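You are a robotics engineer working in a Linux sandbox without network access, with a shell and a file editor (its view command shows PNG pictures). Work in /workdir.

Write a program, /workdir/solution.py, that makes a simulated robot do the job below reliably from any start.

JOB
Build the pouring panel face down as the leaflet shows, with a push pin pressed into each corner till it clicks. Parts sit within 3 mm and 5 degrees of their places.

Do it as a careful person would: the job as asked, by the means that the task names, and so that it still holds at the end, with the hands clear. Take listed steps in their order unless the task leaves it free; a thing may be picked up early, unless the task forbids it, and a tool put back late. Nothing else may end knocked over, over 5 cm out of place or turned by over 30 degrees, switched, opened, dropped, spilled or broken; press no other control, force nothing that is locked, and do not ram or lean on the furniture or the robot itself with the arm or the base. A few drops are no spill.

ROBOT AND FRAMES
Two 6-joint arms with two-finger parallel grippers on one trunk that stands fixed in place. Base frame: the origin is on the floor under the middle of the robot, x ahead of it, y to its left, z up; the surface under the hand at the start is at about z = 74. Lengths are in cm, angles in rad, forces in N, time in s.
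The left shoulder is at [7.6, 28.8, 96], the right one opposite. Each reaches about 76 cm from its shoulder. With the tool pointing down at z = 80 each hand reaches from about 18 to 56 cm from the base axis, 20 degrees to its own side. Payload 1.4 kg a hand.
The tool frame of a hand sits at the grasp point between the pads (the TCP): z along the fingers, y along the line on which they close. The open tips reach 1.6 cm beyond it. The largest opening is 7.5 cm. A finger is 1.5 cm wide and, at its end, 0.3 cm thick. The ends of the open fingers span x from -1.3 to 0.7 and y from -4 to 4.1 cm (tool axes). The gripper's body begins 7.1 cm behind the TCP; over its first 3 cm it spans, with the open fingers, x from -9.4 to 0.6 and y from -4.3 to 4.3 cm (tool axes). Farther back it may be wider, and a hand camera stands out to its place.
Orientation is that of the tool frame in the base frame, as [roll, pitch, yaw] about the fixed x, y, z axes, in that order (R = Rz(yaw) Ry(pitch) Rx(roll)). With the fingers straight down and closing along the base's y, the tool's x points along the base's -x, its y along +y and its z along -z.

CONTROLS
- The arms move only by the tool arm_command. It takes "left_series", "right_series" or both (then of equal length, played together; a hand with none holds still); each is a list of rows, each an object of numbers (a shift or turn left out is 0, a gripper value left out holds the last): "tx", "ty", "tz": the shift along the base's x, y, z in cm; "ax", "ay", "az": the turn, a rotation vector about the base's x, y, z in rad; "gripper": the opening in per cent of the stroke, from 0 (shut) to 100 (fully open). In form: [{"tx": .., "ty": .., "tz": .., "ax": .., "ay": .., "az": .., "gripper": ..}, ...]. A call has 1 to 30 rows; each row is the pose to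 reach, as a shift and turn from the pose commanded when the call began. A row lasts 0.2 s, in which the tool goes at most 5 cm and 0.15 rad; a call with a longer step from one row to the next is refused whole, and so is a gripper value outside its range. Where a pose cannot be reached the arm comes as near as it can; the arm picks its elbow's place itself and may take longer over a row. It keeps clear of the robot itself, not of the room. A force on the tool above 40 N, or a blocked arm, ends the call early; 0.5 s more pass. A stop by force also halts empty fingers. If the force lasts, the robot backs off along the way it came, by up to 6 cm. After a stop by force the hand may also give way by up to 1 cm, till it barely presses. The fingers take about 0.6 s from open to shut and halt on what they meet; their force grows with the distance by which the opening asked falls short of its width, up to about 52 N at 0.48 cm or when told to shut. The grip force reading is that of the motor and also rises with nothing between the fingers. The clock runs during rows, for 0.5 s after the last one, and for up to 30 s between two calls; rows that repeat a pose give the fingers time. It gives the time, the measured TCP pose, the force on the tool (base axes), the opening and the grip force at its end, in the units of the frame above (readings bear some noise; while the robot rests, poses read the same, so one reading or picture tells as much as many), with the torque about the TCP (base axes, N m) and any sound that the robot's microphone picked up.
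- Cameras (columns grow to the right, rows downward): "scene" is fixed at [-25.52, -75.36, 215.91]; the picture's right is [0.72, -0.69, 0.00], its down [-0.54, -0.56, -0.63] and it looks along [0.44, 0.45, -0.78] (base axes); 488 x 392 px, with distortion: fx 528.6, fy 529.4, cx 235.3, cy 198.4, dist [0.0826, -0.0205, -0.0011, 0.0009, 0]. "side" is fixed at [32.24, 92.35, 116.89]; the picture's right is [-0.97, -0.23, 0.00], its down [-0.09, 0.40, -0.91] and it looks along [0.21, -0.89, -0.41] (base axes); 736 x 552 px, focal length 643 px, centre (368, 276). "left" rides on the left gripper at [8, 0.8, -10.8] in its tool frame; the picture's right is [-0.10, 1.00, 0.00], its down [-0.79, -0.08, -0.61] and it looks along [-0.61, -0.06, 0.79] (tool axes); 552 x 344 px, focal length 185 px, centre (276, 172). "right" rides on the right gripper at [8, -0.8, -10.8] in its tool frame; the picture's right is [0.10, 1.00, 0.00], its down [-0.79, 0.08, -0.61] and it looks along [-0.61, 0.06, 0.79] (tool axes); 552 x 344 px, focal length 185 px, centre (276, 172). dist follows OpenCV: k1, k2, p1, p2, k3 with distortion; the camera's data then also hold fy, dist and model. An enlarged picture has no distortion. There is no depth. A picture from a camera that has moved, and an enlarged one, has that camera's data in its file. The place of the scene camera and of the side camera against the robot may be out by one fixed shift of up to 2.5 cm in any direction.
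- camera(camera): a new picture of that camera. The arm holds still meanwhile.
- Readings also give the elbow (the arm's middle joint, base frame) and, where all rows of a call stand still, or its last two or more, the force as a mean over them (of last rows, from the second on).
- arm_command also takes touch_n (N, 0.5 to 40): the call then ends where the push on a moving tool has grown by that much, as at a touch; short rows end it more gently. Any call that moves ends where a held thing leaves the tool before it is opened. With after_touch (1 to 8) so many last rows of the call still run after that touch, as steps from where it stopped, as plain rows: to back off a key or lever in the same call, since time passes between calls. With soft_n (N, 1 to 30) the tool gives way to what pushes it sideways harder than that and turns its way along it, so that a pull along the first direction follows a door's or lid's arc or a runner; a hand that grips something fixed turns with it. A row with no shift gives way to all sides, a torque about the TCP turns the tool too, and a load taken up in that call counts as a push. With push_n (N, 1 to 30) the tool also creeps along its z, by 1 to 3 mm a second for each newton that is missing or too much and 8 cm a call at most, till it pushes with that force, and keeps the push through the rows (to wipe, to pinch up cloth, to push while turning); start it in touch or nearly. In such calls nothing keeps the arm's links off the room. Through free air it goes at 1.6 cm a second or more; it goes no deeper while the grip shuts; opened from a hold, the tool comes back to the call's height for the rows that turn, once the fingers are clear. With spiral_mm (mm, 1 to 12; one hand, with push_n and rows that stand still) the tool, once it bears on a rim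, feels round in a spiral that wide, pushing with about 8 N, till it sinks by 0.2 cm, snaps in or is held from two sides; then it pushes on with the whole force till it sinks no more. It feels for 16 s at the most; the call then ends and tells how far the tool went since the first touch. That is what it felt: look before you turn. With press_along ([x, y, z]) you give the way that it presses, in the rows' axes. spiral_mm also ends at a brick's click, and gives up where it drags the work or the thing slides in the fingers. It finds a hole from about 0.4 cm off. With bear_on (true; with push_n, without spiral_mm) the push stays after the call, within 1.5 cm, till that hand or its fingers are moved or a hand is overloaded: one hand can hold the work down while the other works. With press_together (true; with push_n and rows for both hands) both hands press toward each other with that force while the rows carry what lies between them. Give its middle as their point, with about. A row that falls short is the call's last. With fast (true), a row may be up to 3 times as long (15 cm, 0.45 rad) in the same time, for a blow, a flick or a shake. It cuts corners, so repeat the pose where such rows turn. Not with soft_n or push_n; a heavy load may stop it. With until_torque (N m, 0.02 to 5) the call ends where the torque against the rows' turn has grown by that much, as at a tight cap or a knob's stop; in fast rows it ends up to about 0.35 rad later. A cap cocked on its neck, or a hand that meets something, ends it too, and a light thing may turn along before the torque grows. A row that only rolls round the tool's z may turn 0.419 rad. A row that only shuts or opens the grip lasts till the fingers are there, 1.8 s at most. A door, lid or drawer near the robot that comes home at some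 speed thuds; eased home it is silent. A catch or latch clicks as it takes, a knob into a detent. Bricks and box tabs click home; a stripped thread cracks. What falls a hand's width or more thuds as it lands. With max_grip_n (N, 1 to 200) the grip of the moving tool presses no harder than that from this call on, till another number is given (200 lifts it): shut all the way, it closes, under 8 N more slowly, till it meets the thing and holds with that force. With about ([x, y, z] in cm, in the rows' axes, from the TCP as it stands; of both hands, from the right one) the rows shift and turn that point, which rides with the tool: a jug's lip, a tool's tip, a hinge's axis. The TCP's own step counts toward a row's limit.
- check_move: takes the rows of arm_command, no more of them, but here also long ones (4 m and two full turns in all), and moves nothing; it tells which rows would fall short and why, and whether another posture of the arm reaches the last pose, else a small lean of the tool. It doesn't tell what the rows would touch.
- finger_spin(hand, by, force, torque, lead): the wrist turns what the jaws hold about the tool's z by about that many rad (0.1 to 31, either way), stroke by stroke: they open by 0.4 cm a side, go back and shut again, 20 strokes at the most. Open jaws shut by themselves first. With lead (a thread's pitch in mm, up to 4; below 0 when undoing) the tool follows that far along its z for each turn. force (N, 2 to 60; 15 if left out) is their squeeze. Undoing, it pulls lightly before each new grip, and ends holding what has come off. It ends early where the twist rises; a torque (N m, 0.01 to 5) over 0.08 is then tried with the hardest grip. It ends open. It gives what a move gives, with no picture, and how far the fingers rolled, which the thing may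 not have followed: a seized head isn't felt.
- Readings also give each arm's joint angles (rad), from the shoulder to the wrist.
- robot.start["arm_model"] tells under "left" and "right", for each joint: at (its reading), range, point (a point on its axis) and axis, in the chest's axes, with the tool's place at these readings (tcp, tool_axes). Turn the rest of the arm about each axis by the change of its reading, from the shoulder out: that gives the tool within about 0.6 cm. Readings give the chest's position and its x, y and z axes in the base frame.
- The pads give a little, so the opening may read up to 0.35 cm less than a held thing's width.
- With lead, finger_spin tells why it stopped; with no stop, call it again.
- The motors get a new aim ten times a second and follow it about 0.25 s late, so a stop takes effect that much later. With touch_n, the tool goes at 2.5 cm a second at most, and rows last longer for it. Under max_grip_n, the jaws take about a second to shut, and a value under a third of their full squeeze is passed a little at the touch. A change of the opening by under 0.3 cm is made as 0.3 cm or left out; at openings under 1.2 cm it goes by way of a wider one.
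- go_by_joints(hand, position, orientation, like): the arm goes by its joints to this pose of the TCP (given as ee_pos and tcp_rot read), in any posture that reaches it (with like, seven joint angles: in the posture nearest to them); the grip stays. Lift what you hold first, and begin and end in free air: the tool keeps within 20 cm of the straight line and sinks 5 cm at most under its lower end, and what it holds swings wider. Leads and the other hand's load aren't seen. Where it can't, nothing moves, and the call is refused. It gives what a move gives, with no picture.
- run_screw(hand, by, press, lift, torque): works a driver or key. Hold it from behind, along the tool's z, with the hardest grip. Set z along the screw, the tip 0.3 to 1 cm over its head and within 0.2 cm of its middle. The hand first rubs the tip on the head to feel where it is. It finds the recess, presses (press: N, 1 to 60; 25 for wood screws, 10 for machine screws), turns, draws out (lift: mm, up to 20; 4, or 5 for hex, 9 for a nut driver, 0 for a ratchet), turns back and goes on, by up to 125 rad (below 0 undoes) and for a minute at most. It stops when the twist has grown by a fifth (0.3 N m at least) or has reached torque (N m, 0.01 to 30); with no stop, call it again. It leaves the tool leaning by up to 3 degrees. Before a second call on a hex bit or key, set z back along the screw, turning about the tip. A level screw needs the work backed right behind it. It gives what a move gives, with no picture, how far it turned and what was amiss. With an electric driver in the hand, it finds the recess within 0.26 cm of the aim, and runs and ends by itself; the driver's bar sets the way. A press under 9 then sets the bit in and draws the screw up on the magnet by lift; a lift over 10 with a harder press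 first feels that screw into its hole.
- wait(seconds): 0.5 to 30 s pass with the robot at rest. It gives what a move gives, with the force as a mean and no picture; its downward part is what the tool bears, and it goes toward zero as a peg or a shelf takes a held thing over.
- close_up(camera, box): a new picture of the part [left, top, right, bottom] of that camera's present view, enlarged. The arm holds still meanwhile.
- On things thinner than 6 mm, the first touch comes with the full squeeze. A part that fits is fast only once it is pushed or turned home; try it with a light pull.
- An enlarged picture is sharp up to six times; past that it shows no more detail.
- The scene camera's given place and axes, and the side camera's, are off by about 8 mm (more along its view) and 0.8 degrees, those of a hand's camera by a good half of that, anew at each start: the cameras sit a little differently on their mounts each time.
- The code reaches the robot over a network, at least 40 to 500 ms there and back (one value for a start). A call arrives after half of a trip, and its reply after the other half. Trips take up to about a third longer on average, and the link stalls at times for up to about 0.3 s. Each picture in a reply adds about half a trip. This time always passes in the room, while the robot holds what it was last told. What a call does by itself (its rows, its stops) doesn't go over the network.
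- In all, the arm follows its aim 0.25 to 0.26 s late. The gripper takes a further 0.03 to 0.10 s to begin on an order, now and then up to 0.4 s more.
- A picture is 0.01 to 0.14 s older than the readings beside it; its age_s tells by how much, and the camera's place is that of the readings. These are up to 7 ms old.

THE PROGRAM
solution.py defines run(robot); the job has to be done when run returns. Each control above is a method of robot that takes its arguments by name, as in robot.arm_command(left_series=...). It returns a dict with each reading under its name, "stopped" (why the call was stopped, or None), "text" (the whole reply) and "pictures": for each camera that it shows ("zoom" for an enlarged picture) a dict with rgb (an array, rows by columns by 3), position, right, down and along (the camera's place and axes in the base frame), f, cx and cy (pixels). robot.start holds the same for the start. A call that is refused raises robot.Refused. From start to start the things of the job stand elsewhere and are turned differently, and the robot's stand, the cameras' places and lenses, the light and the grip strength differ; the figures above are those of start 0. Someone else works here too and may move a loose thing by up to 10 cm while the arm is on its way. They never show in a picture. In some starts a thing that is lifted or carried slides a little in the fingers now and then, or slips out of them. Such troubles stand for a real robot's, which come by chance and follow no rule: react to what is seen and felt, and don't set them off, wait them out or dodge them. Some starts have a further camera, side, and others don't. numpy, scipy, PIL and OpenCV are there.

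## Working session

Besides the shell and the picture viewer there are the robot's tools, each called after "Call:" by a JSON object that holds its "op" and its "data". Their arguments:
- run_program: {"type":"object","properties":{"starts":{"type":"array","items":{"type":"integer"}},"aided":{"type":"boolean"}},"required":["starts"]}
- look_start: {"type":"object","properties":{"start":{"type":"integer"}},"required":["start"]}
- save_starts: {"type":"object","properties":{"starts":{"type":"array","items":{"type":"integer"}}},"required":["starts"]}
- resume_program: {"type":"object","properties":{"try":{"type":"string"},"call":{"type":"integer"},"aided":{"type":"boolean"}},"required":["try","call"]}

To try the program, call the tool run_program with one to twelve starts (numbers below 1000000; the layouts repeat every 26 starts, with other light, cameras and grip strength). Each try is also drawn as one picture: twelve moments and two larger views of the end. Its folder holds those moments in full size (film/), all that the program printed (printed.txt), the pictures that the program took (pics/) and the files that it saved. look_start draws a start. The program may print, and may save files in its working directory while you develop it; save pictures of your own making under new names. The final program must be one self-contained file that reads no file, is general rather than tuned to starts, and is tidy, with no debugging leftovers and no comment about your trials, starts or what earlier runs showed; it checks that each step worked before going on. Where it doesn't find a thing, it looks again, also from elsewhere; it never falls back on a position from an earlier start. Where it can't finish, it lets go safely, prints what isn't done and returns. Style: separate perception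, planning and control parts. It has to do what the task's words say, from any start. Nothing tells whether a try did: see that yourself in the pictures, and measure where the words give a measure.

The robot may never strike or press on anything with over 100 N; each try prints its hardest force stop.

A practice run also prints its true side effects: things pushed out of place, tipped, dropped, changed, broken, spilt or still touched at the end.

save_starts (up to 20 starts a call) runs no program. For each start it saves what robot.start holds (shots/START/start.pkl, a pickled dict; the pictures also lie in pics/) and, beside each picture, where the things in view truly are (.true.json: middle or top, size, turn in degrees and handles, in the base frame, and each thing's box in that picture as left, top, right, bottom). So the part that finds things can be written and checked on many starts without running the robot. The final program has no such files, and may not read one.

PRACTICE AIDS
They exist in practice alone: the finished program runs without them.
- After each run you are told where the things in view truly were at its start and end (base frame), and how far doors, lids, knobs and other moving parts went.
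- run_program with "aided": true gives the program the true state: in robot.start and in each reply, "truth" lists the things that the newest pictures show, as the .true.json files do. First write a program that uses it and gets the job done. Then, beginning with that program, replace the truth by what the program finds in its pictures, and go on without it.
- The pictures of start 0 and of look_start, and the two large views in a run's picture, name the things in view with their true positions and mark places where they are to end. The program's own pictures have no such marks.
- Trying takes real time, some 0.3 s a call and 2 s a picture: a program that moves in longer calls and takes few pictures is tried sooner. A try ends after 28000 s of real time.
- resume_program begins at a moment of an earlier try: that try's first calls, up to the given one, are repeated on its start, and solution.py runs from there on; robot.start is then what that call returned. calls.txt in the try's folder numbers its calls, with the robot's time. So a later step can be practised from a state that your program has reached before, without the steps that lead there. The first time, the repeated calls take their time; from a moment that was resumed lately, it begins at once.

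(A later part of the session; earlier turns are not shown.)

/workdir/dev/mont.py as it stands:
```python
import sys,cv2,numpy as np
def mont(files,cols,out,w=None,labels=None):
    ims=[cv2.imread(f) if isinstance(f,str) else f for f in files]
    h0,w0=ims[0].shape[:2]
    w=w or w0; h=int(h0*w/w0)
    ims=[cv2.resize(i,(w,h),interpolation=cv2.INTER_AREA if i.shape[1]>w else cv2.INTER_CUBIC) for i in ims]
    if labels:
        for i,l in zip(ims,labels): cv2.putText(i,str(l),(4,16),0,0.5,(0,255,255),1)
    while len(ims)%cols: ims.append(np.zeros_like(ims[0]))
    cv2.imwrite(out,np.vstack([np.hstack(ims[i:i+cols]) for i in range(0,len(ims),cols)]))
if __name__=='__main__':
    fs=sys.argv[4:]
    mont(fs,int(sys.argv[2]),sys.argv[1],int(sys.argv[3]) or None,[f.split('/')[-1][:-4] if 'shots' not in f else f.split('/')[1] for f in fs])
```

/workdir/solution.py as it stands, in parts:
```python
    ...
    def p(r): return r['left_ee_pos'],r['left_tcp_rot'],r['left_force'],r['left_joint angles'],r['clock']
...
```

```bash
cd /workdir; grep -v -E '^(right_|chest|left_elbow|left_ft)' runs/005_start0/printed.txt | cut -c1-330 | sed -e "s/\['stopped', 'text'.*//" | head -150
```

```text
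## move
clock: 1.6
left_ee_pos: [37.58, -1.59, 91.14]
left_tcp_rot: [3.136, 0.005, 3.138]
left_force: [-7.5, 6.6, -2.9]
left_finger_gap: 7.49
left_finger_force: 0.0
left_joint angles: [0.723, 0.909, 0.0, 0.784, 1.449, 1.578, 0.719]
left joints allow a turn about the tool's z of: [2.793, -1.222]
[] None 
0.3193535804748535
## wait
clock: 3.1
left_ee_pos: [37.56, -1.64, 91.14]
left_tcp_rot: [3.136, 0.005, 3.138]
left_force: [-3.2, 3.4, -1.1]
left_mean force: [-3.23, 3.52, -0.58]
left_finger_gap: 7.49
left_finger_force: 0.0
left_joint angles: [0.724, 0.909, 0.0, 0.784, 1.449, 1.578, 0.721]
[] None 
0.591141939163208
## check
left hand would fall short: row 1, 2, 3 (row 1: joint 4 at its end (1 is at the shoulder); short by 18.1 cm and 0.0 rad; no clear posture reaches the last pose from here)
[] None 
0.6718330383300781
## gbj
clock: 4.2
left_ee_pos: [45.34, 15.18, 85.73]
left_tcp_rot: [3.134, 0.004, -3.131]
left_force: [9.5, -3.7, 1.1]
left_finger_gap: 7.49
left_finger_force: 0.0
left_joint angles: [0.328, 0.819, 0.0, 1.162, 1.161, 1.578, 0.339]
[] None 
0.9090521335601807
## cam
taken
['left'] None 
1.2286410331726074
tx 1 [45.21, 15.06, 85.7] [3.133, 0.0, -3.134] [0.1, -0.1, -1.3] [0.332, 0.82, 0.0, 1.161, 1.164, 1.578, 0.339] 5.0
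tx 1 [45.2, 15.11, 85.73] [3.133, -0.001, -3.134] [-2.8, 1.4, -1.9] [0.332, 0.82, 0.0, 1.159, 1.166, 1.578, 0.337] 5.8
tx 1 [45.47, 15.04, 86.14] [3.135, 0.005, -3.135] [-5.0, 1.8, -0.8] [0.332, 0.822, 0.0, 1.141, 1.176, 1.578, 0.337] 6.5
tx 1 [45.55, 15.02, 86.2] [3.137, 0.009, -3.135] [-4.9, 1.1, -2.0] [0.332, 0.822, 0.0, 1.136, 1.176, 1.578, 0.337] 7.3
tx 1 [45.8, 14.97, 86.3] [3.136, 0.011, -3.136] [-4.5, 0.9, 0.3] [0.33, 0.831, 0.0, 1.115, 1.187, 1.58, 0.335] 8.0
tx 1 [45.87, 15.01, 86.36] [3.136, 0.011, -3.138] [-5.3, 1.7, -0.9] [0.328, 0.834, 0.0, 1.11, 1.19, 1.58, 0.333] 8.8
tx -1 [45.88, 15.02, 86.36] [3.136, 0.011, -3.138] [-1.7, -0.1, -0.3] [0.328, 0.833, 0.0, 1.11, 1.19, 1.58, 0.333] 9.5
tx -1 [45.57, 15.06, 86.0] [3.134, 0.002, -3.138] [2.0, -1.2, 1.2] [0.33, 0.831, 0.0, 1.129, 1.182, 1.578, 0.333] 10.3
tx -1 [45.36, 15.11, 85.78] [3.133, -0.003, -3.14] [4.4, -2.2, 0.3] [0.332, 0.829, 0.0, 1.143, 1.176, 1.578, 0.333] 11.1
tx -1 [45.22, 15.13, 85.64] [3.131, -0.007, -3.14] [5.9, -1.4, -0.6] [0.332, 0.829, 0.0, 1.148, 1.175, 1.578, 0.333] 11.9
tx -1 [45.05, 15.16, 85.55] [3.129, -0.01, -3.14] [10.3, -3.8, 0.2] [0.332, 0.824, 0.0, 1.162, 1.168, 1.578, 0.333] 12.7
tx -1 [45.03, 15.13, 85.52] [3.129, -0.01, 3.141] [4.7, -1.2, 0.0] [0.332, 0.826, 0.0, 1.162, 1.168, 1.578, 0.333] 13.4
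ty 1 [44.98, 15.26, 85.46] [3.129, -0.01, -3.14] [8.0, -2.6, -0.3] [0.33, 0.822, 0.0, 1.169, 1.164, 1.578, 0.333] 14.2
ty 1 [44.93, 15.33, 85.51] [3.129, -0.01, -3.138] [5.5, -1.9, -0.1] [0.328, 0.819, 0.0, 1.175, 1.162, 1.578, 0.332] 14.9
ty 1 [44.87, 15.42, 85.49] [3.129, -0.012, -3.138] [0.3, -0.8, 0.2] [0.328, 0.815, 0.0, 1.18, 1.161, 1.578, 0.33] 15.7
ty 1 [44.89, 15.54, 85.5] [3.129, -0.01, -3.14] [4.4, -1.3, -0.1] [0.326, 0.813, 0.0, 1.183, 1.159, 1.578, 0.328] 16.4
ty 1 [44.9, 15.69, 85.51] [3.129, -0.012, -3.14] [7.3, -2.9, 0.4] [0.321, 0.812, 0.0, 1.185, 1.159, 1.58, 0.325] 17.2
ty 1 [44.87, 15.99, 85.49] [3.129, -0.012, -3.138] [4.8, -1.5, -0.1] [0.316, 0.808, 0.0, 1.194, 1.155, 1.58, 0.319] 18.0
ty -1 [44.85, 15.95, 85.49] [3.129, -0.012, -3.14] [3.4, -1.2, -0.7] [0.318, 0.808, 0.0, 1.192, 1.157, 1.58, 0.319] 18.7
ty -1 [44.81, 15.86, 85.51] [3.129, -0.012, 3.141] [3.2, -1.2, -0.4] [0.319, 0.808, 0.0, 1.192, 1.157, 1.578, 0.319] 19.5
ty -1 [44.79, 15.82, 85.51] [3.129, -0.012, 3.141] [2.8, 0.3, -0.4] [0.319, 0.808, 0.0, 1.192, 1.157, 1.578, 0.319] 20.2
ty -1 [44.78, 15.73, 85.53] [3.129, -0.012, 3.14] [-1.6, 0.9, -1.5] [0.323, 0.808, 0.0, 1.192, 1.157, 1.578, 0.321] 21.0
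ty -1 [44.74, 15.6, 85.53] [3.129, -0.012, 3.14] [0.2, 0.5, -2.4] [0.325, 0.808, 0.0, 1.192, 1.157, 1.578, 0.323] 21.7
ty -1 [44.72, 15.48, 85.5] [3.129, -0.012, 3.138] [-1.0, 0.7, -0.8] [0.328, 0.808, 0.0, 1.192, 1.157, 1.578, 0.325] 22.5
tz 1 [44.85, 15.42, 85.67] [3.131, -0.007, 3.138] [-1.3, 0.8, -1.1] [0.328, 0.808, 0.0, 1.185, 1.159, 1.578, 0.325] 23.2
tz 1 [44.97, 15.39, 85.82] [3.133, -0.004, 3.138] [-2.5, 1.1, -1.4] [0.328, 0.81, 0.0, 1.176, 1.162, 1.578, 0.325] 24.0
tz 1 [44.94, 15.37, 85.87] [3.133, -0.005, 3.138] [-0.9, 1.7, -1.5] [0.328, 0.808, 0.0, 1.175, 1.166, 1.578, 0.326] 24.7
tz 1 [44.86, 15.34, 85.95] [3.131, -0.009, 3.138] [1.0, 0.2, -1.3] [0.33, 0.808, 0.0, 1.173, 1.171, 1.578, 0.326] 25.5
tz 1 [44.8, 15.32, 86.04] [3.129, -0.011, 3.138] [-2.2, 1.4, -1.9] [0.33, 0.808, 0.0, 1.171, 1.176, 1.578, 0.326] 26.2
tz 1 [44.78, 15.32, 86.09] [3.129, -0.012, 3.138] [-4.8, 2.8, -2.1] [0.33, 0.81, 0.0, 1.168, 1.18, 1.578, 0.326] 27.0
tz -1 [44.81, 15.27, 86.14] [3.131, -0.009, 3.138] [0.8, -1.2, -0.8] [0.332, 0.808, 0.0, 1.166, 1.18, 1.578, 0.328] 27.8
tz -1 [44.81, 15.27, 86.14] [3.131, -0.009, 3.138] [0.7, 0.0, 0.1] [0.332, 0.808, 0.0, 1.166, 1.18, 1.578, 0.328] 28.5
tz -1 [44.83, 15.26, 86.13] [3.131, -0.009, 3.138] [0.9, 0.1, -0.5] [0.332, 0.808, 0.0, 1.166, 1.18, 1.578, 0.328] 29.3
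tz -1 [44.92, 15.25, 86.13] [3.131, -0.005, 3.138] [4.2, -1.9, 0.4] [0.332, 0.808, 0.0, 1.168, 1.175, 1.578, 0.328] 30.0
tz -1 [44.92, 15.21, 86.04] [3.133, -0.003, 3.138] [7.5, -2.0, 0.3] [0.332, 0.806, 0.0, 1.171, 1.169, 1.578, 0.33] 30.8
tz -1 [45.01, 15.17, 85.97] [3.133, 0.0, 3.138] [2.3, -0.3, 0.8] [0.332, 0.808, 0.0, 1.171, 1.166, 1.578, 0.33] 31.5
7.20601224899292
## zoom
2.00 times; it has an f, cx and cy of its own
['zoom'] None 
7.596670150756836 {'position': array([37.15, 15.93, 96.8 ]), 'right': array([0.1009, 0.9949, 0.0067]), 'down': array([ 0.7876, -0.084 ,  0.6105]), 'along': array([ 0.6079, -0.0563, -0.792 ]), 'f': 369.4, 'cx': 276.0, 'cy': 172.0, 'age_s': 0.024, 'rgb': (344, 552, 3)}
## shut
clock: 33.2
left_ee_pos: [45.0, 15.07, 85.96]
left_tcp_rot: [3.138, -0.002, 3.138]
left_force: [1.1, 0.2, 0.0]
left_mean force: [1.92, -0.36, 0.21]
left_finger_gap: 0.0
left_finger_force: 39.6
left_joint angles: [0.332, 0.808, 0.0, 1.173, 1.164, 1.574, 0.33]
left joints allow a turn about the tool's z of: [2.443, -1.745]
[] None 
## touch
clock: 38.2
left_ee_pos: [45.26, 14.95, 76.54]
left_tcp_rot: [-3.141, 0.01, 3.14]
left_force: [0.4, -0.3, 0.1]
left_finger_gap: 0.0
left_finger_force: 39.8
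left_joint angles: [0.333, 0.935, 0.0, 1.328, 0.869, 1.574, 0.33]
left joints allow a turn about the tool's z of: [2.443, -1.745]
stopped in row 22 (left hand): the force on the tool changed by as much as was asked; the commanded pose now lies on the row's line, as far along as the tool got
[] stopped in row 22 (left hand): the force on the tool changed by as much as was asked; the commanded pose now lies on the row's line, as far along as the tool got 
## still
clock: 38.9
left_ee_pos: [45.26, 14.95, 76.53]
left_tcp_rot: [-3.141, 0.01, 3.14]
left_force: [0.8, 0.4, -0.6]
left_mean force: [0.12, 0.21, 0.39]
left_finger_gap: 0.0
left_finger_force: 39.5
left_joint angles: [0.333, 0.935, 0.0, 1.328, 0.869, 1.574, 0.33]
left joints allow a turn about the tool's z of: [2.443, -1.745]
[] None 
## up
clock: 39.7
left_ee_pos: [44.9, 15.15, 78.76]
left_tcp_rot: [3.134, -0.011, 3.14]
left_force: [-2.3, 1.0, -1.5]
left_finger_gap: 0.0
left_finger_force: 39.9
left_joint angles: [0.332, 0.904, 0.0, 1.297, 0.953, 1.574, 0.33]
left joints allow a turn about the tool's z of: [2.443, -1.745]
[] None 
```

```bash
cd /workdir; cat > dev/k0.py <<'E'
"""scratch kinematics for experiments"""
import numpy as np, pickle
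from scipy.spatial.transform import Rotation as Rot
def rx(a): c,s=np.cos(a),np.sin(a); return np.array([[1,0,0],[0,c,-s],[0,s,c]])
def ry(a): c,s=np.cos(a),np.sin(a); return np.array([[c,0,s],[0,1,0],[-s,0,c]])
def rz(a): c,s=np.cos(a),np.sin(a); return np.array([[c,-s,0],[s,c,0],[0,0,1]])
def T(R=None,p=None):
    M=np.eye(4)
    if R is not None: M[:3,:3]=R
    if p is not None: M[:3,3]=p
    return M
def inv(M): return T(M[:3,:3].T,-M[:3,:3].T@M[:3,3])
def rv(R): return Rot.from_matrix(R).as_rotvec()
def ex(v): return Rot.from_rotvec(v).as_matrix()
SG={'left':-1,'right':1}
LO=np.array([-2.58309,-1.53589,0.03491,-1.53589,0.03491,-2.05949]);HI=np.array([3.01942,2.05949,3.05433,1.53589,3.10669,2.05949])
G=dict(sh=2.0,up=26.4,fa=24.5,fo=6.0,wr=7.39,tx=4.4,tz=16.65)
def frames(h,q,G=G):
    s=SG[h]
    A=T(rz(s*q[0]),[6,-30*s,96]); B=A@T(ry(q[1]),[G['sh'],0,0]); C=B@T(ry(q[2]),[0,0,G['up']])
    D=C@T(ry(q[3]),[-G['fo'],0,G['fa']]); E=D@T(rx(s*(q[4]-np.pi/2)),[0,0,G['wr']]); F=E@T(rz(s*q[5]))
    return [A,B,C,D,E,F,F@T(None,[G['tx'],0,G['tz']])]
def fk(h,q): return frames(h,q)[-1]
def ik(h,M,check=True):
    s=SG[h]; R=M[:3,:3]; W=M[:3,3]-R@[G['tx'],0,G['tz']]-[6,-30*s,96]
    az=np.arctan2(W[1],W[0]); L=rz(-az)@R; z=L[:,2]
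    pitch=np.arctan2(z[0],z[2])%(2*np.pi); a5=-np.arcsin(z[1])
    Z=rx(-a5)@ry(-pitch)@L; a6=np.arctan2(Z[1,0],Z[0,0])
    r=np.hypot(W[0],W[1])-G['sh']-G['wr']*np.sin(pitch); zz=W[2]-G['wr']*np.cos(pitch)
    l1=G['up'];l2=np.hypot(G['fa'],G['fo']); c=(r*r+zz*zz-l1*l1-l2*l2)/(2*l1*l2)
    if abs(c)>1: return None
    e=np.arccos(c); q2=np.arctan2(r,zz)-np.arctan2(l2*np.sin(e),l1+l2*c); q3=e+np.arctan2(G['fo'],G['fa'])
    q=np.array([s*az,q2,q3,pitch-q2-q3,np.pi/2+s*a5,s*a6])
    if check and (np.any(q<LO+.03) or np.any(q>HI-.03)): return None
    return q
def read(r,h): return T(Rot.from_euler('xyz',r[h+'_tcp_rot']).as_matrix(),r[h+'_ee_pos'])
def rq(r,h): return np.delete(r[h+'_joint angles'],2)
def tool(p,yaw=0,tilt=0,roll=0):
    return T(rz(yaw)@ry(-tilt)@np.diag([-1.,1,-1])@rx(roll),p)
class Bot:
    def __init__(s,robot):
        s.r=robot; s.last=robot.start; s.cmd={h:read(robot.start,h) for h in SG}; s.log=[]
    def rows(s,h,poses,**kw):
        g=kw.pop('gripper',None)
        for i in range(0,len(poses),30):
            c=s.cmd[h]; rows=[]
            for P in poses[i:i+30]:
                row=dict(zip(('tx','ty','tz','ax','ay','az'),map(float,np.r_[P[:3,3]-c[:3,3],rv(P[:3,:3]@c[:3,:3].T)])))
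                if g is not None: row['gripper']=g
                rows.append(row)
            s.last=s.r.arm_command(**{h+'_series':rows},**kw); s.cmd[h]=P
            if s.last['stopped']: print('STOP',s.last['stopped']); break
        return s.last
    def goq(s,h,q,**kw):
        q0=ik(h,s.cmd[h],False); n=int(np.ceil(max(np.abs(q-q0).max()/.05,1)))
        while True:
            P=[fk(h,q0+(q-q0)*i/n) for i in range(n+1)]
            if all(np.linalg.norm(a[:3,3]-b[:3,3])<4.5 and np.linalg.norm(rv(a[:3,:3].T@b[:3,:3]))<.14 for a,b in zip(P,P[1:])): break
            n+=2
        return s.rows(h,P[1:],**kw)
    def line(s,h,M,step=3,**kw):
        c=s.cmd[h]; w=rv(M[:3,:3]@c[:3,:3].T); d=M[:3,3]-c[:3,3]; n=int(np.ceil(max(np.linalg.norm(d)/step,np.linalg.norm(w)/.1,1)))
        return s.rows(h,[T(ex(w*i/n)@c[:3,:3],c[:3,3]+d*i/n) for i in range(1,n+1)],**kw)
    def jump(s,h,M):
        s.last=s.r.go_by_joints(hand=h,position=list(map(float,M[:3,3])),orientation=list(map(float,Rot.from_matrix(M[:3,:3]).as_euler('xyz'))),like=list(map(float,np.insert(ik(h,M,False),2,0)))); s.cmd[h]=M; return s.last
E
cat > tmp/t.py <<'E'
import sys; sys.path.insert(0,'dev')
from k0 import *
from scipy.optimize import least_squares
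D=[pickle.load(open(f'shots/{s}/start.pkl','rb')) for s in range(26)]
keys=list(G)
def res(x):
    g=dict(zip(keys,x)); o=[]
    for d in D:
        for h in SG:
            m=d['arm_model'][h]; F=frames(h,np.delete(m['at'],2),g)
            o+=list(F[-1][:3,3]-np.array(m['tcp'])-[0,0,96])+list(10*(F[-1][:3,:3]-np.array(m['tool_axes']).T).ravel())+list(F[2][:3,3]-m['point'][3]-[0,0,96])+list(F[3][:3,3]-m['point'][4]-[0,0,96])+list(np.cross(F[4][:3,3]-m['point'][5]-[0,0,96],m['axis'][5]))
    return np.array(o)
r=least_squares(res,list(G.values())); print(dict(zip(keys,r.x.round(3))),np.abs(r.fun).max())
for d in D[:8]:
    for h in SG:
        M=read(d,h); p=d['pictures'][h]; C=T(np.c_[p['right'],p['down'],p['along']],p['position']); X=inv(M)@C
        print(h,(ik(h,M)-rq(d,h)).round(4),X[:3,3].round(2),rv(X[:3,:3]).round(4))
E
python3 tmp/t.py
```

```text
{'sh': np.float64(2.0), 'up': np.float64(26.4), 'fa': np.float64(24.5), 'fo': np.float64(6.0), 'wr': np.float64(7.4), 'tx': np.float64(4.4), 'tz': np.float64(16.63)} 0.009214426504328799
left [ 0.001  -0.0006  0.0008 -0.0002  0.0006 -0.0006] [  7.82   0.83 -10.84] [-0.4935 -0.5481  1.6008]
right [-0.0021 -0.0006 -0.0009  0.0023 -0.0009 -0.0025] [  8.03  -0.67 -10.8 ] [-0.5323 -0.4858  1.4156]
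left [ 0.0013  0.0005  0.0004  0.0012 -0.0007  0.0007] [  7.93   0.9  -10.82] [-0.4964 -0.5457  1.6027]
right [-0.0007 -0.0002 -0.      0.0004 -0.0009 -0.0011] [  8.07  -0.72 -10.84] [-0.534  -0.4832  1.4173]
left [-0.      0.0008 -0.0004 -0.0002 -0.0005 -0.0004] [  8.03   0.9  -10.83] [-0.4979 -0.5483  1.603 ]
right [-0.0003  0.      0.0006  0.0014  0.0004  0.0013] [  8.05  -0.8  -10.82] [-0.5346 -0.4839  1.416 ]
left [-0.0001  0.0008 -0.0024  0.0022 -0.0007 -0.0007] [  8.17   0.73 -10.82] [-0.498  -0.5484  1.6012]
right [-0.0008  0.0002  0.0003  0.0012  0.0002  0.0008] [  7.98  -0.89 -10.84] [-0.5351 -0.4851  1.4145]
left [ 0.0003 -0.0012 -0.0001 -0.0009 -0.0005 -0.0013] [  8.03   0.63 -10.86] [-0.4983 -0.5464  1.5998]
right [-0.0014 -0.0003  0.0015  0.0008  0.0009  0.0012] [  7.91  -0.81 -10.82] [-0.5349 -0.4834  1.4139]
left [-0.0002 -0.0003 -0.0007  0.0013 -0.0004  0.0002] [  7.81   0.79 -10.84] [-0.4963 -0.5479  1.6031]
right [-0.0024 -0.0005  0.0004  0.0003  0.0003  0.0002] [  7.97  -0.66 -10.86] [-0.5316 -0.4846  1.4156]
left [ 0.0003 -0.0009 -0.0011  0.0002  0.0007  0.0007] [  8.05   0.69 -10.81] [-0.4961 -0.5473  1.602 ]
right [-0.002  -0.0005 -0.001   0.0001 -0.0002 -0.0014] [  7.94  -0.8  -10.82] [-0.5329 -0.4844  1.4148]
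left [ 0.0004  0.0017  0.0001  0.0015 -0.0012 -0.0002] [  7.85   0.93 -10.83] [-0.4971 -0.5497  1.6023]
right [-0.0011  0.0001 -0.0001  0.0007 -0.0012  0.0005] [  8.07  -0.71 -10.83] [-0.5335 -0.4858  1.4155]
```

```bash
cd /workdir; sed -i 's/wr=7.39,tx=4.4,tz=16.65/wr=7.4,tx=4.4,tz=16.63/' dev/k0.py
cat > dev/exp_cal.py <<'E'
from k0 import *
import pickle
HP=np.array([[0,0,1.6],[-9.4,6,-7.1],[-9.4,-6,-7.1],[10,3,-10],[10,-3,-10],[8,0,-8],[1,6,-7],[1,-6,-7]])
def run(robot):
    b=Bot(robot); rng=np.random.default_rng(int(abs(robot.start['left_ee_pos'][0])*100))
    pan=[t for t in robot.start['truth'] if t['name']=='birch panel'][0]; pc=np.array(pan['centre']); pc[2]=74.9
    X={}
    for h in SG:
        p=robot.start['pictures'][h]; X[h]=inv(read(robot.start,h))@T(np.c_[p['right'],p['down'],p['along']],p['position'])
    park={h:tool([22,-52*SG[h],100],yaw=-.9*SG[h]) for h in SG}
    for h in SG: b.jump(h,park[h])
    log=[]
    for h in SG:
        n=0
        while n<36:
            M=tool([rng.uniform(24,60),pc[1]+rng.uniform(-25,25),rng.uniform(82,102)],rng.uniform(-2.2,2.2),rng.uniform(-.6,.75),rng.uniform(-.15,.15))
            q=ik(h,M)
            if q is None or q[2]<.4 or q[2]>2.5: continue
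            P=HP@M[:3,:3].T+M[:3,3]
            if P[:,2].min()<81 or P[:,0].max()>pc[0]+17 or P[:,0].min()<20: continue
            C=inv(M@X[h]); cs=np.array([pc+[a*10,c*12.7,0] for a in(-1,1) for c in(-1,1)])@C[:3,:3].T+C[:3,3]
            uv=cs[:,:2]/cs[:,2:]*184.7+[276,172]
            ok=(cs[:,2]>3)&(uv[:,0]>10)&(uv[:,0]<540)&(uv[:,1]>10)&(uv[:,1]<240)
            if ok.sum()<4: continue
            q0=ik(h,b.cmd[h],False)
            bad=False
            for t in np.linspace(0,1,12):
                F=fk(h,q0+(q-q0)*t); P=HP@F[:3,:3].T+F[:3,3]
                if P[:,2].min()<80 or P[:,0].max()>pc[0]+18 or (n>0 and P[:,0].min()<18): bad=True
            if bad: continue
            n+=1
            r=b.goq(h,q); 
            if r['stopped']: b.jump(h,M)
            r1=robot.wait(seconds=.5)
            box=[max(0,uv[:,0].min()-30),max(0,uv[:,1].min()-30),min(552,uv[:,0].max()+30),min(344,uv[:,1].max()+30)]
            z=robot.close_up(camera=h,box=[int(v) for v in box])
            log.append(dict(h=h,q=q,q0=q0,r0=r,r=r1,pic=z['pictures']['zoom'],kind='go'))
            if n%3==0:
                amp=np.array([.012,.02,.025,.02,.015,.015])
                seq=[fk(h,q+amp*s*a) for a,s in zip(np.linspace(1,0,9)[:-1],[1,-1]*4) for _ in range(2)]+[M]
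                r=b.rows(h,seq); r1=robot.wait(seconds=.5)
                z=robot.close_up(camera=h,box=[int(v) for v in box])
                log.append(dict(h=h,q=q,q0=q0,r0=r,r=r1,pic=z['pictures']['zoom'],kind='dither'))
            if n%6==0: robot.camera(camera=h)
        b.jump(h,park[h])
    pickle.dump(dict(log=log,pan=pan,start=robot.start),open('log.pkl','wb'))
E
cat > solution.py <<'E'
import sys; sys.path.insert(0,'/workdir/dev')
from exp_cal import run
E
```

```text
(no output)
```

Call:
{"op": "run_program", "data": {"starts": [0,1,8], "aided": true}}

```text
start 0: the program ran to its end; ended at 629 s after 326 calls; force stops 0; side effects: none; picture: runs/006_start0/film.png
truly, at the start (base frame, cm): long bar middle [48.2, 25.6, 75.0], turned -2.0 degrees; short bar middle [46.8, -15.7, 75.0], turned -10.0 degrees; long bar middle [31.2, 22.4, 75.0], turned -84.0 degrees; short bar middle [42.4, -22.8, 75.0], turned 173.0 degrees; corner block middle [40.2, 48.9, 74.9], turned -85.0 degrees; corner block middle [48.1, 35.8, 74.9], turned 115.0 degrees; corner block middle [40.4, -34.1, 74.9], turned 173.0 degrees; corner block middle [63.6, -6.9, 74.9], turned -136.0 degrees; blue push pin middle [80.3, -24.5, 75.2], turned 36.0 degrees; blue push pin middle [49.7, -37.0, 75.2], turned -102.0 degrees; blue push pin middle [62.1, -37.1, 75.2], turned -127.0 degrees; blue push pin middle [50.1, -29.1, 75.2], turned -92.0 degrees; birch panel middle [47.0, 7.0, 75.9], turned -90.0 degrees
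truly, at the end (base frame, cm): long bar middle [48.2, 25.6, 75.0], turned -2.0 degrees; short bar middle [46.8, -15.7, 75.0], turned -10.0 degrees; long bar middle [31.2, 22.4, 75.0], turned -84.0 degrees; short bar middle [42.4, -22.8, 75.0], turned 173.0 degrees; corner block middle [40.2, 48.9, 74.9], turned -85.0 degrees; corner block middle [48.1, 35.8, 74.9], turned 115.0 degrees; corner block middle [40.4, -34.1, 74.9], turned 173.0 degrees; corner block middle [63.6, -6.9, 74.9], turned -136.0 degrees; blue push pin middle [80.3, -24.5, 75.2], turned 36.0 degrees; blue push pin middle [49.7, -37.0, 75.2], turned -102.0 degrees; blue push pin middle [62.1, -37.1, 75.2], turned -127.0 degrees; blue push pin middle [50.1, -29.1, 75.2], turned -92.0 degrees

start 1: the program ran to its end; ended at 809 s after 337 calls; force stops 0; side effects: none; picture: runs/006_start1/film.png
truly, at the start (base frame, cm): long bar middle [48.4, 22.4, 75.0], turned -1.0 degrees; short bar middle [46.9, -17.4, 75.0], turned 0.0 degrees; long bar middle [51.5, 27.5, 75.0], turned 4.0 degrees; short bar middle [45.7, -40.9, 75.0], turned 173.0 degrees; corner block middle [33.3, 48.3, 74.9], turned 162.0 degrees; corner block middle [42.6, 38.5, 74.9], turned 29.0 degrees; corner block middle [36.9, -29.3, 74.9], turned -94.0 degrees; corner block middle [46.3, -23.4, 74.9], turned 91.0 degrees; blue push pin middle [64.7, -9.6, 75.2], turned 160.0 degrees; blue push pin middle [31.9, -20.0, 75.2], turned 172.0 degrees; blue push pin middle [55.0, -26.6, 75.2], turned -48.0 degrees; blue push pin middle [65.9, -35.1, 75.2], turned 6.0 degrees; birch panel middle [47.0, 2.0, 75.9], turned -90.0 degrees
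truly, at the end (base frame, cm): long bar middle [48.4, 22.4, 75.0], turned -1.0 degrees; short bar middle [46.9, -17.4, 75.0], turned 0.0 degrees; long bar middle [51.5, 27.5, 75.0], turned 4.0 degrees; short bar middle [45.7, -40.9, 75.0], turned 173.0 degrees; corner block middle [33.3, 48.3, 74.9], turned 162.0 degrees; corner block middle [42.6, 38.5, 74.9], turned 29.0 degrees; corner block middle [36.9, -29.3, 74.9], turned -94.0 degrees; corner block middle [46.3, -23.4, 74.9], turned 91.0 degrees; blue push pin middle [64.7, -9.6, 75.2], turned 160.0 degrees; blue push pin middle [31.9, -20.0, 75.2], turned 172.0 degrees; blue push pin middle [55.0, -26.6, 75.2], turned -48.0 degrees; blue push pin middle [65.9, -35.1, 75.2], turned 6.0 degrees

start 8: the program ran to its end; ended at 771 s after 330 calls; force stops 0; side effects: none; picture: runs/006_start8/film.png
truly, at the start (base frame, cm): long bar middle [50.2, 34.1, 75.0], turned -2.0 degrees; short bar middle [60.3, 9.4, 75.0], turned -95.0 degrees; long bar middle [24.0, 44.7, 75.0], turned -86.0 degrees; short bar middle [41.9, -16.9, 75.0], turned -1.0 degrees; corner block middle [41.3, 43.1, 74.9], turned -98.0 degrees; corner block middle [61.5, 44.6, 74.9], turned 57.0 degrees; corner block middle [50.0, -10.0, 74.9], turned -95.0 degrees; corner block middle [29.0, -34.1, 74.9], turned -101.0 degrees; blue push pin middle [25.1, -2.6, 75.2], turned -126.0 degrees; blue push pin middle [63.2, -22.3, 75.2], turned 9.0 degrees; blue push pin middle [45.2, -34.8, 75.2], turned 178.0 degrees; blue push pin middle [26.1, -8.5, 75.2], turned 76.0 degrees; birch panel middle [42.0, 12.0, 75.9], turned -90.0 degrees
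truly, at the end (base frame, cm): long bar middle [50.2, 34.1, 75.0], turned -2.0 degrees; short bar middle [60.3, 9.4, 75.0], turned -95.0 degrees; long bar middle [24.0, 44.7, 75.0], turned -86.0 degrees; short bar middle [41.9, -16.9, 75.0], turned -1.0 degrees; corner block middle [41.3, 43.1, 74.9], turned -98.0 degrees; corner block middle [61.5, 44.6, 74.9], turned 57.0 degrees; corner block middle [50.0, -10.0, 74.9], turned -95.0 degrees; corner block middle [29.0, -34.1, 74.9], turned -101.0 degrees; blue push pin middle [25.1, -2.6, 75.2], turned -126.0 degrees; blue push pin middle [63.2, -22.3, 75.2], turned 9.0 degrees; blue push pin middle [45.2, -34.8, 75.2], turned 178.0 degrees; blue push pin middle [26.1, -8.5, 75.2], turned 76.0 degrees
```

```bash
cd /workdir; ls -la --time-style=full-iso runs/006_start*/{solution.py,log.pkl}; cat runs/006_start*/printed.txt | head; python3 dev/mont.py tmp/a.png 3 0 $(ls runs/006_start0/pics/*zoom.png | head -36 | awk 'NR%3==0'); cat > tmp/t.py <<'E'
import sys; sys.path.insert(0,'dev')
from k0 import *
np.set_printoptions(suppress=True,linewidth=200,precision=2)
D=pickle.load(open('runs/006_start0/log.pkl','rb'))
for e in D['log'][:30]:
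    h=e['h']; M=read(e['r'],h); p=e['pic']; C=T(np.c_[p['right'],p['down'],p['along']],p['position']); X=inv(M)@C
    print(e['kind'][:2],np.sign(e['q']-e['q0']).astype(int),(1e3*(ik(h,M)-e['q'])).round(0),(1e3*(ik(h,M)-ik(h,read(e['r0'],h)))).round(0),(1e3*(ik(h,M)-rq(e['r'],h))).round(0),(M[:3,3]-fk(h,e['q'])[:3,3]),X[:3,3].round(2))
E
python3 tmp/t.py
```

```text
-rw-r--r-- 1 agent agent 58394255 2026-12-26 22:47:51.193550193 +0000 runs/006_start0/log.pkl
-rw-r--r-- 1 agent agent       70 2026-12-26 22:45:10.355084996 +0000 runs/006_start0/solution.py
-rw-r--r-- 1 agent agent 58397171 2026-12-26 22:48:22.961548767 +0000 runs/006_start1/log.pkl
-rw-r--r-- 1 agent agent       70 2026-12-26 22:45:10.788955225 +0000 runs/006_start1/solution.py
-rw-r--r-- 1 agent agent 58394578 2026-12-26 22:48:16.389549062 +0000 runs/006_start8/log.pkl
-rw-r--r-- 1 agent agent       70 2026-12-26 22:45:10.567356445 +0000 runs/006_start8/solution.py
go [ 1 -1  1 -1 -1 -1] [  1.   9. -10.   8.   9.  11.] [ 0.  1. -2.  2.  0. -0.] [ 2.  1. -1.  1.  0.  1.] [ 0.04  0.14 -0.01] [  8.06   0.9  -10.81]
go [ 1  1 -1  1  1  1] [ -8. -12.   7.  -1.  -3. -11.] [ 0.  0. -0.  0. -0.  0.] [-1. -0.  1.  1.  1. -0.] [0.08 0.29 0.28] [  7.85   0.77 -10.83]
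go [-1 -1  1 -1  1 -1] [ 5. 14. -6.  5. -0.  8.] [ 1. -1.  1. -1.  2.  1.] [-0. -1.  0. -1.  1.  1.] [-0.16 -0.15 -0.33] [  7.92   0.89 -10.82]
di [-1 -1  1 -1  1 -1] [-2. -6.  1. -0. -3. -3.] [-1. -0.  0.  0. -0. -1.] [ 0.  0.  0.  1. -1.  1.] [0.03 0.02 0.18] [  7.91   0.88 -10.83]
go [ 1 -1  1 -1  1 -1] [-6. 10. -8.  7. -4.  4.] [ 1.  1. -1.  2.  1.  1.] [ 1.  1.  0.  1.  1. -0.] [ 0.08  0.1  -0.12] [  7.98   0.91 -10.8 ]
go [-1  1 -1  1 -1 -1] [ 2. -7.  6. -4. 10.  4.] [-0.  2. -1.  1.  0.  1.] [-1.  1. -1.  1.  0. -0.] [-0.07  0.11  0.05] [  8.     0.89 -10.81]
go [-1 -1  1 -1 -1 -1] [ 2.  8. -3. 10.  8.  1.] [ 0.  1. -1.  3.  0. -2.] [ 0.  0. -3.  3. -1. -3.] [-0.24 -0.02 -0.15] [  7.96   0.88 -10.82]
di [-1 -1  1 -1 -1 -1] [-1. -1.  0.  2. -2. -4.] [-2. -0.  1. -1. -2. -1.] [-0.  1. -1.  0.  0. -1.] [-0.01 -0.    0.04] [  7.92   0.9  -10.83]
go [ 1 -1  1 -1  1  1] [-2.  7. -2.  3. -8. -3.] [ 0. -0. -0.  0.  0.  0.] [ 1. -2.  0. -1.  1.  1.] [-0.08 -0.07 -0.13] [  8.01   0.91 -10.78]
go [-1 -1 -1  1 -1 -1] [ 7.  7.  8. -3. 11.  7.] [ 0. -0. -1.  3. -0. -1.] [ 1. -0.  1.  1.  1. -2.] [-0.12 -0.06 -0.48] [  7.98   0.91 -10.81]
go [ 1  1 -1  1  1  1] [  1. -13.  12.  -2.  -5.  -7.] [ 1.  1. -1. -0.  0.  1.] [-0. -2.  4. -3.  1.  2.] [-0.18  0.01  0.37] [  7.84   0.73 -10.86]
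di [ 1  1 -1  1  1  1] [  2.  -6.  15. -10.   4.   1.] [ 0. -1.  3. -2.  0.  0.] [-1.  3. -6.  4.  1.  0.] [-0.05 -0.01 -0.11] [  7.86   0.77 -10.83]
go [-1 -1  1 -1  1 -1] [ -0.  12. -12.   6. -10.   4.] [ 0.  0.  1. -1.  1.  2.] [ 1.  1.  0. -2.  1.  0.] [ 0.06 -0.22 -0.11] [  7.86   0.81 -10.76]
go [-1 -1  1  1 -1 -1] [-0.  7. -8. -2.  4.  1.] [-0.  1. -1.  2. -1. -3.] [ 0.  0. -0.  1. -1. -1.] [ 0.27 -0.   -0.02] [  7.98   0.91 -10.81]
go [-1  1 -1  1  1  1] [ 1. -8.  7. -4. -4. -6.] [-1. -0.  0. -0. -2. -2.] [-1.  0.  1.  0. -0. -0.] [-0.09 -0.06  0.05] [  7.87   0.85 -10.81]
di [-1  1 -1  1  1  1] [-2.  4. -6.  5.  2. -3.] [ 1. -0.  1. -1.  0.  1.] [-0. -1. -0.  1.  0. -1.] [0.07 0.09 0.04] [  7.86   0.83 -10.79]
go [ 1  1 -1 -1  1 -1] [ -4. -10.   3.   2.  -5.   5.] [ 0. -1.  1. -1.  0. -2.] [-0. -0.  2. -1.  1. -1.] [-0.03  0.1   0.32] [  7.99   0.93 -10.81]
go [-1 -1  1  1 -1 -1] [  2.  16. -14.  -1.   4.   7.] [-1.  1. -0. -1.  2.  0.] [ 1.  2. -0.  1.  1.  1.] [ 0.36 -0.08 -0.07] [  8.04   0.89 -10.82]
go [ 1  1 -1  1  1  1] [ -5. -10.   5.   2.  -8.  -6.] [ 0. -0.  0. -0.  0.  0.] [ 0.  2. -1. -0. -1. -0.] [-0.08  0.16  0.3 ] [  7.85   0.78 -10.82]
di [ 1  1 -1  1  1  1] [-1.  6. -5.  2.  1.  1.] [-0.  1. -3.  3.  1.  0.] [-0.  1. -0.  1.  1.  1.] [ 0.08  0.01 -0.13] [  7.84   0.75 -10.82]
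go [-1 -1  1  1 -1  1] [ 6. 10.  0. -3. 11. -1.] [ 0.  0. -1.  0. -0.  1.] [ 1.  1. -1.  1. -1. -0.] [-0.02 -0.09 -0.49] [  7.9    0.75 -10.84]
go [ 1 -1  1 -1  1 -1] [-3.  9. -4.  3. -5.  6.] [ 0. -0. -0.  0.  0.  0.] [ 1.  1. -1.  0.  0.  1.] [-0.03 -0.01 -0.19] [  8.04   0.87 -10.82]
go [-1 -1  1 -1  1  1] [  5.  10. -10.   7.  -2.  -6.] [-0. -1.  1. -1. -1. -2.] [ 0. -3.  3. -0. -0. -1.] [ 0.12 -0.17  0.01] [  7.94   0.91 -10.79]
di [-1 -1  1 -1  1  1] [ 1. -5.  7.  4. -2. -1.] [0. 0. 0. 0. 0. 0.] [ 0. -0.  0. -1.  0. -1.] [-0.27 -0.01 -0.05] [  7.95   0.9  -10.81]
go [-1 -1  1 -1 -1  1] [ 6.  2. -2.  3.  8. -1.] [-1. -0.  1. -0. -0. -1.] [-1.  1.  0.  0.  1. -1.] [-0.02 -0.04 -0.06] [  7.92   0.91 -10.77]
go [ 1  1 -1  1  1  1] [ -5. -14.  18. -14. -11. -10.] [-1. -0.  0. -1. -2. -1.] [-1. -2.  2.  1. -0.  0.] [-0.12  0.08  0.08] [  7.9    0.69 -10.78]
go [-1  1 -1 -1 -1 -1] [ 2. -8.  8.  7.  1.  9.] [0. 0. 0. 0. 0. 0.] [ 0.  2. -1.  1. -1. -1.] [-0.33  0.16  0.09] [  7.9    0.85 -10.78]
di [-1  1 -1 -1 -1 -1] [ 2. -3.  5. -4.  0.  3.] [0. 0. 0. 0. 0. 0.] [ 0. -0.  0.  0.  2.  2.] [-0.09 -0.01 -0.03] [  7.86   0.85 -10.79]
go [-1 -1 -1  1 -1  1] [ 2. 13. -1. -3.  9. -9.] [ 1.  1. -1.  2.  1.  1.] [-1.  1. -2.  2. -1. -1.] [ 0.05  0.07 -0.44] [  7.86   0.76 -10.84]
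go [ 1  1 -1  1  1 -1] [ -3.   5. -21.   8.  -7.   6.] [-0.  1. -1.  0. -1. -0.] [ 1.  2. -4.  3.  0. -0.] [ 0.2  -0.2   0.28] [  7.86   0.81 -10.79]
```

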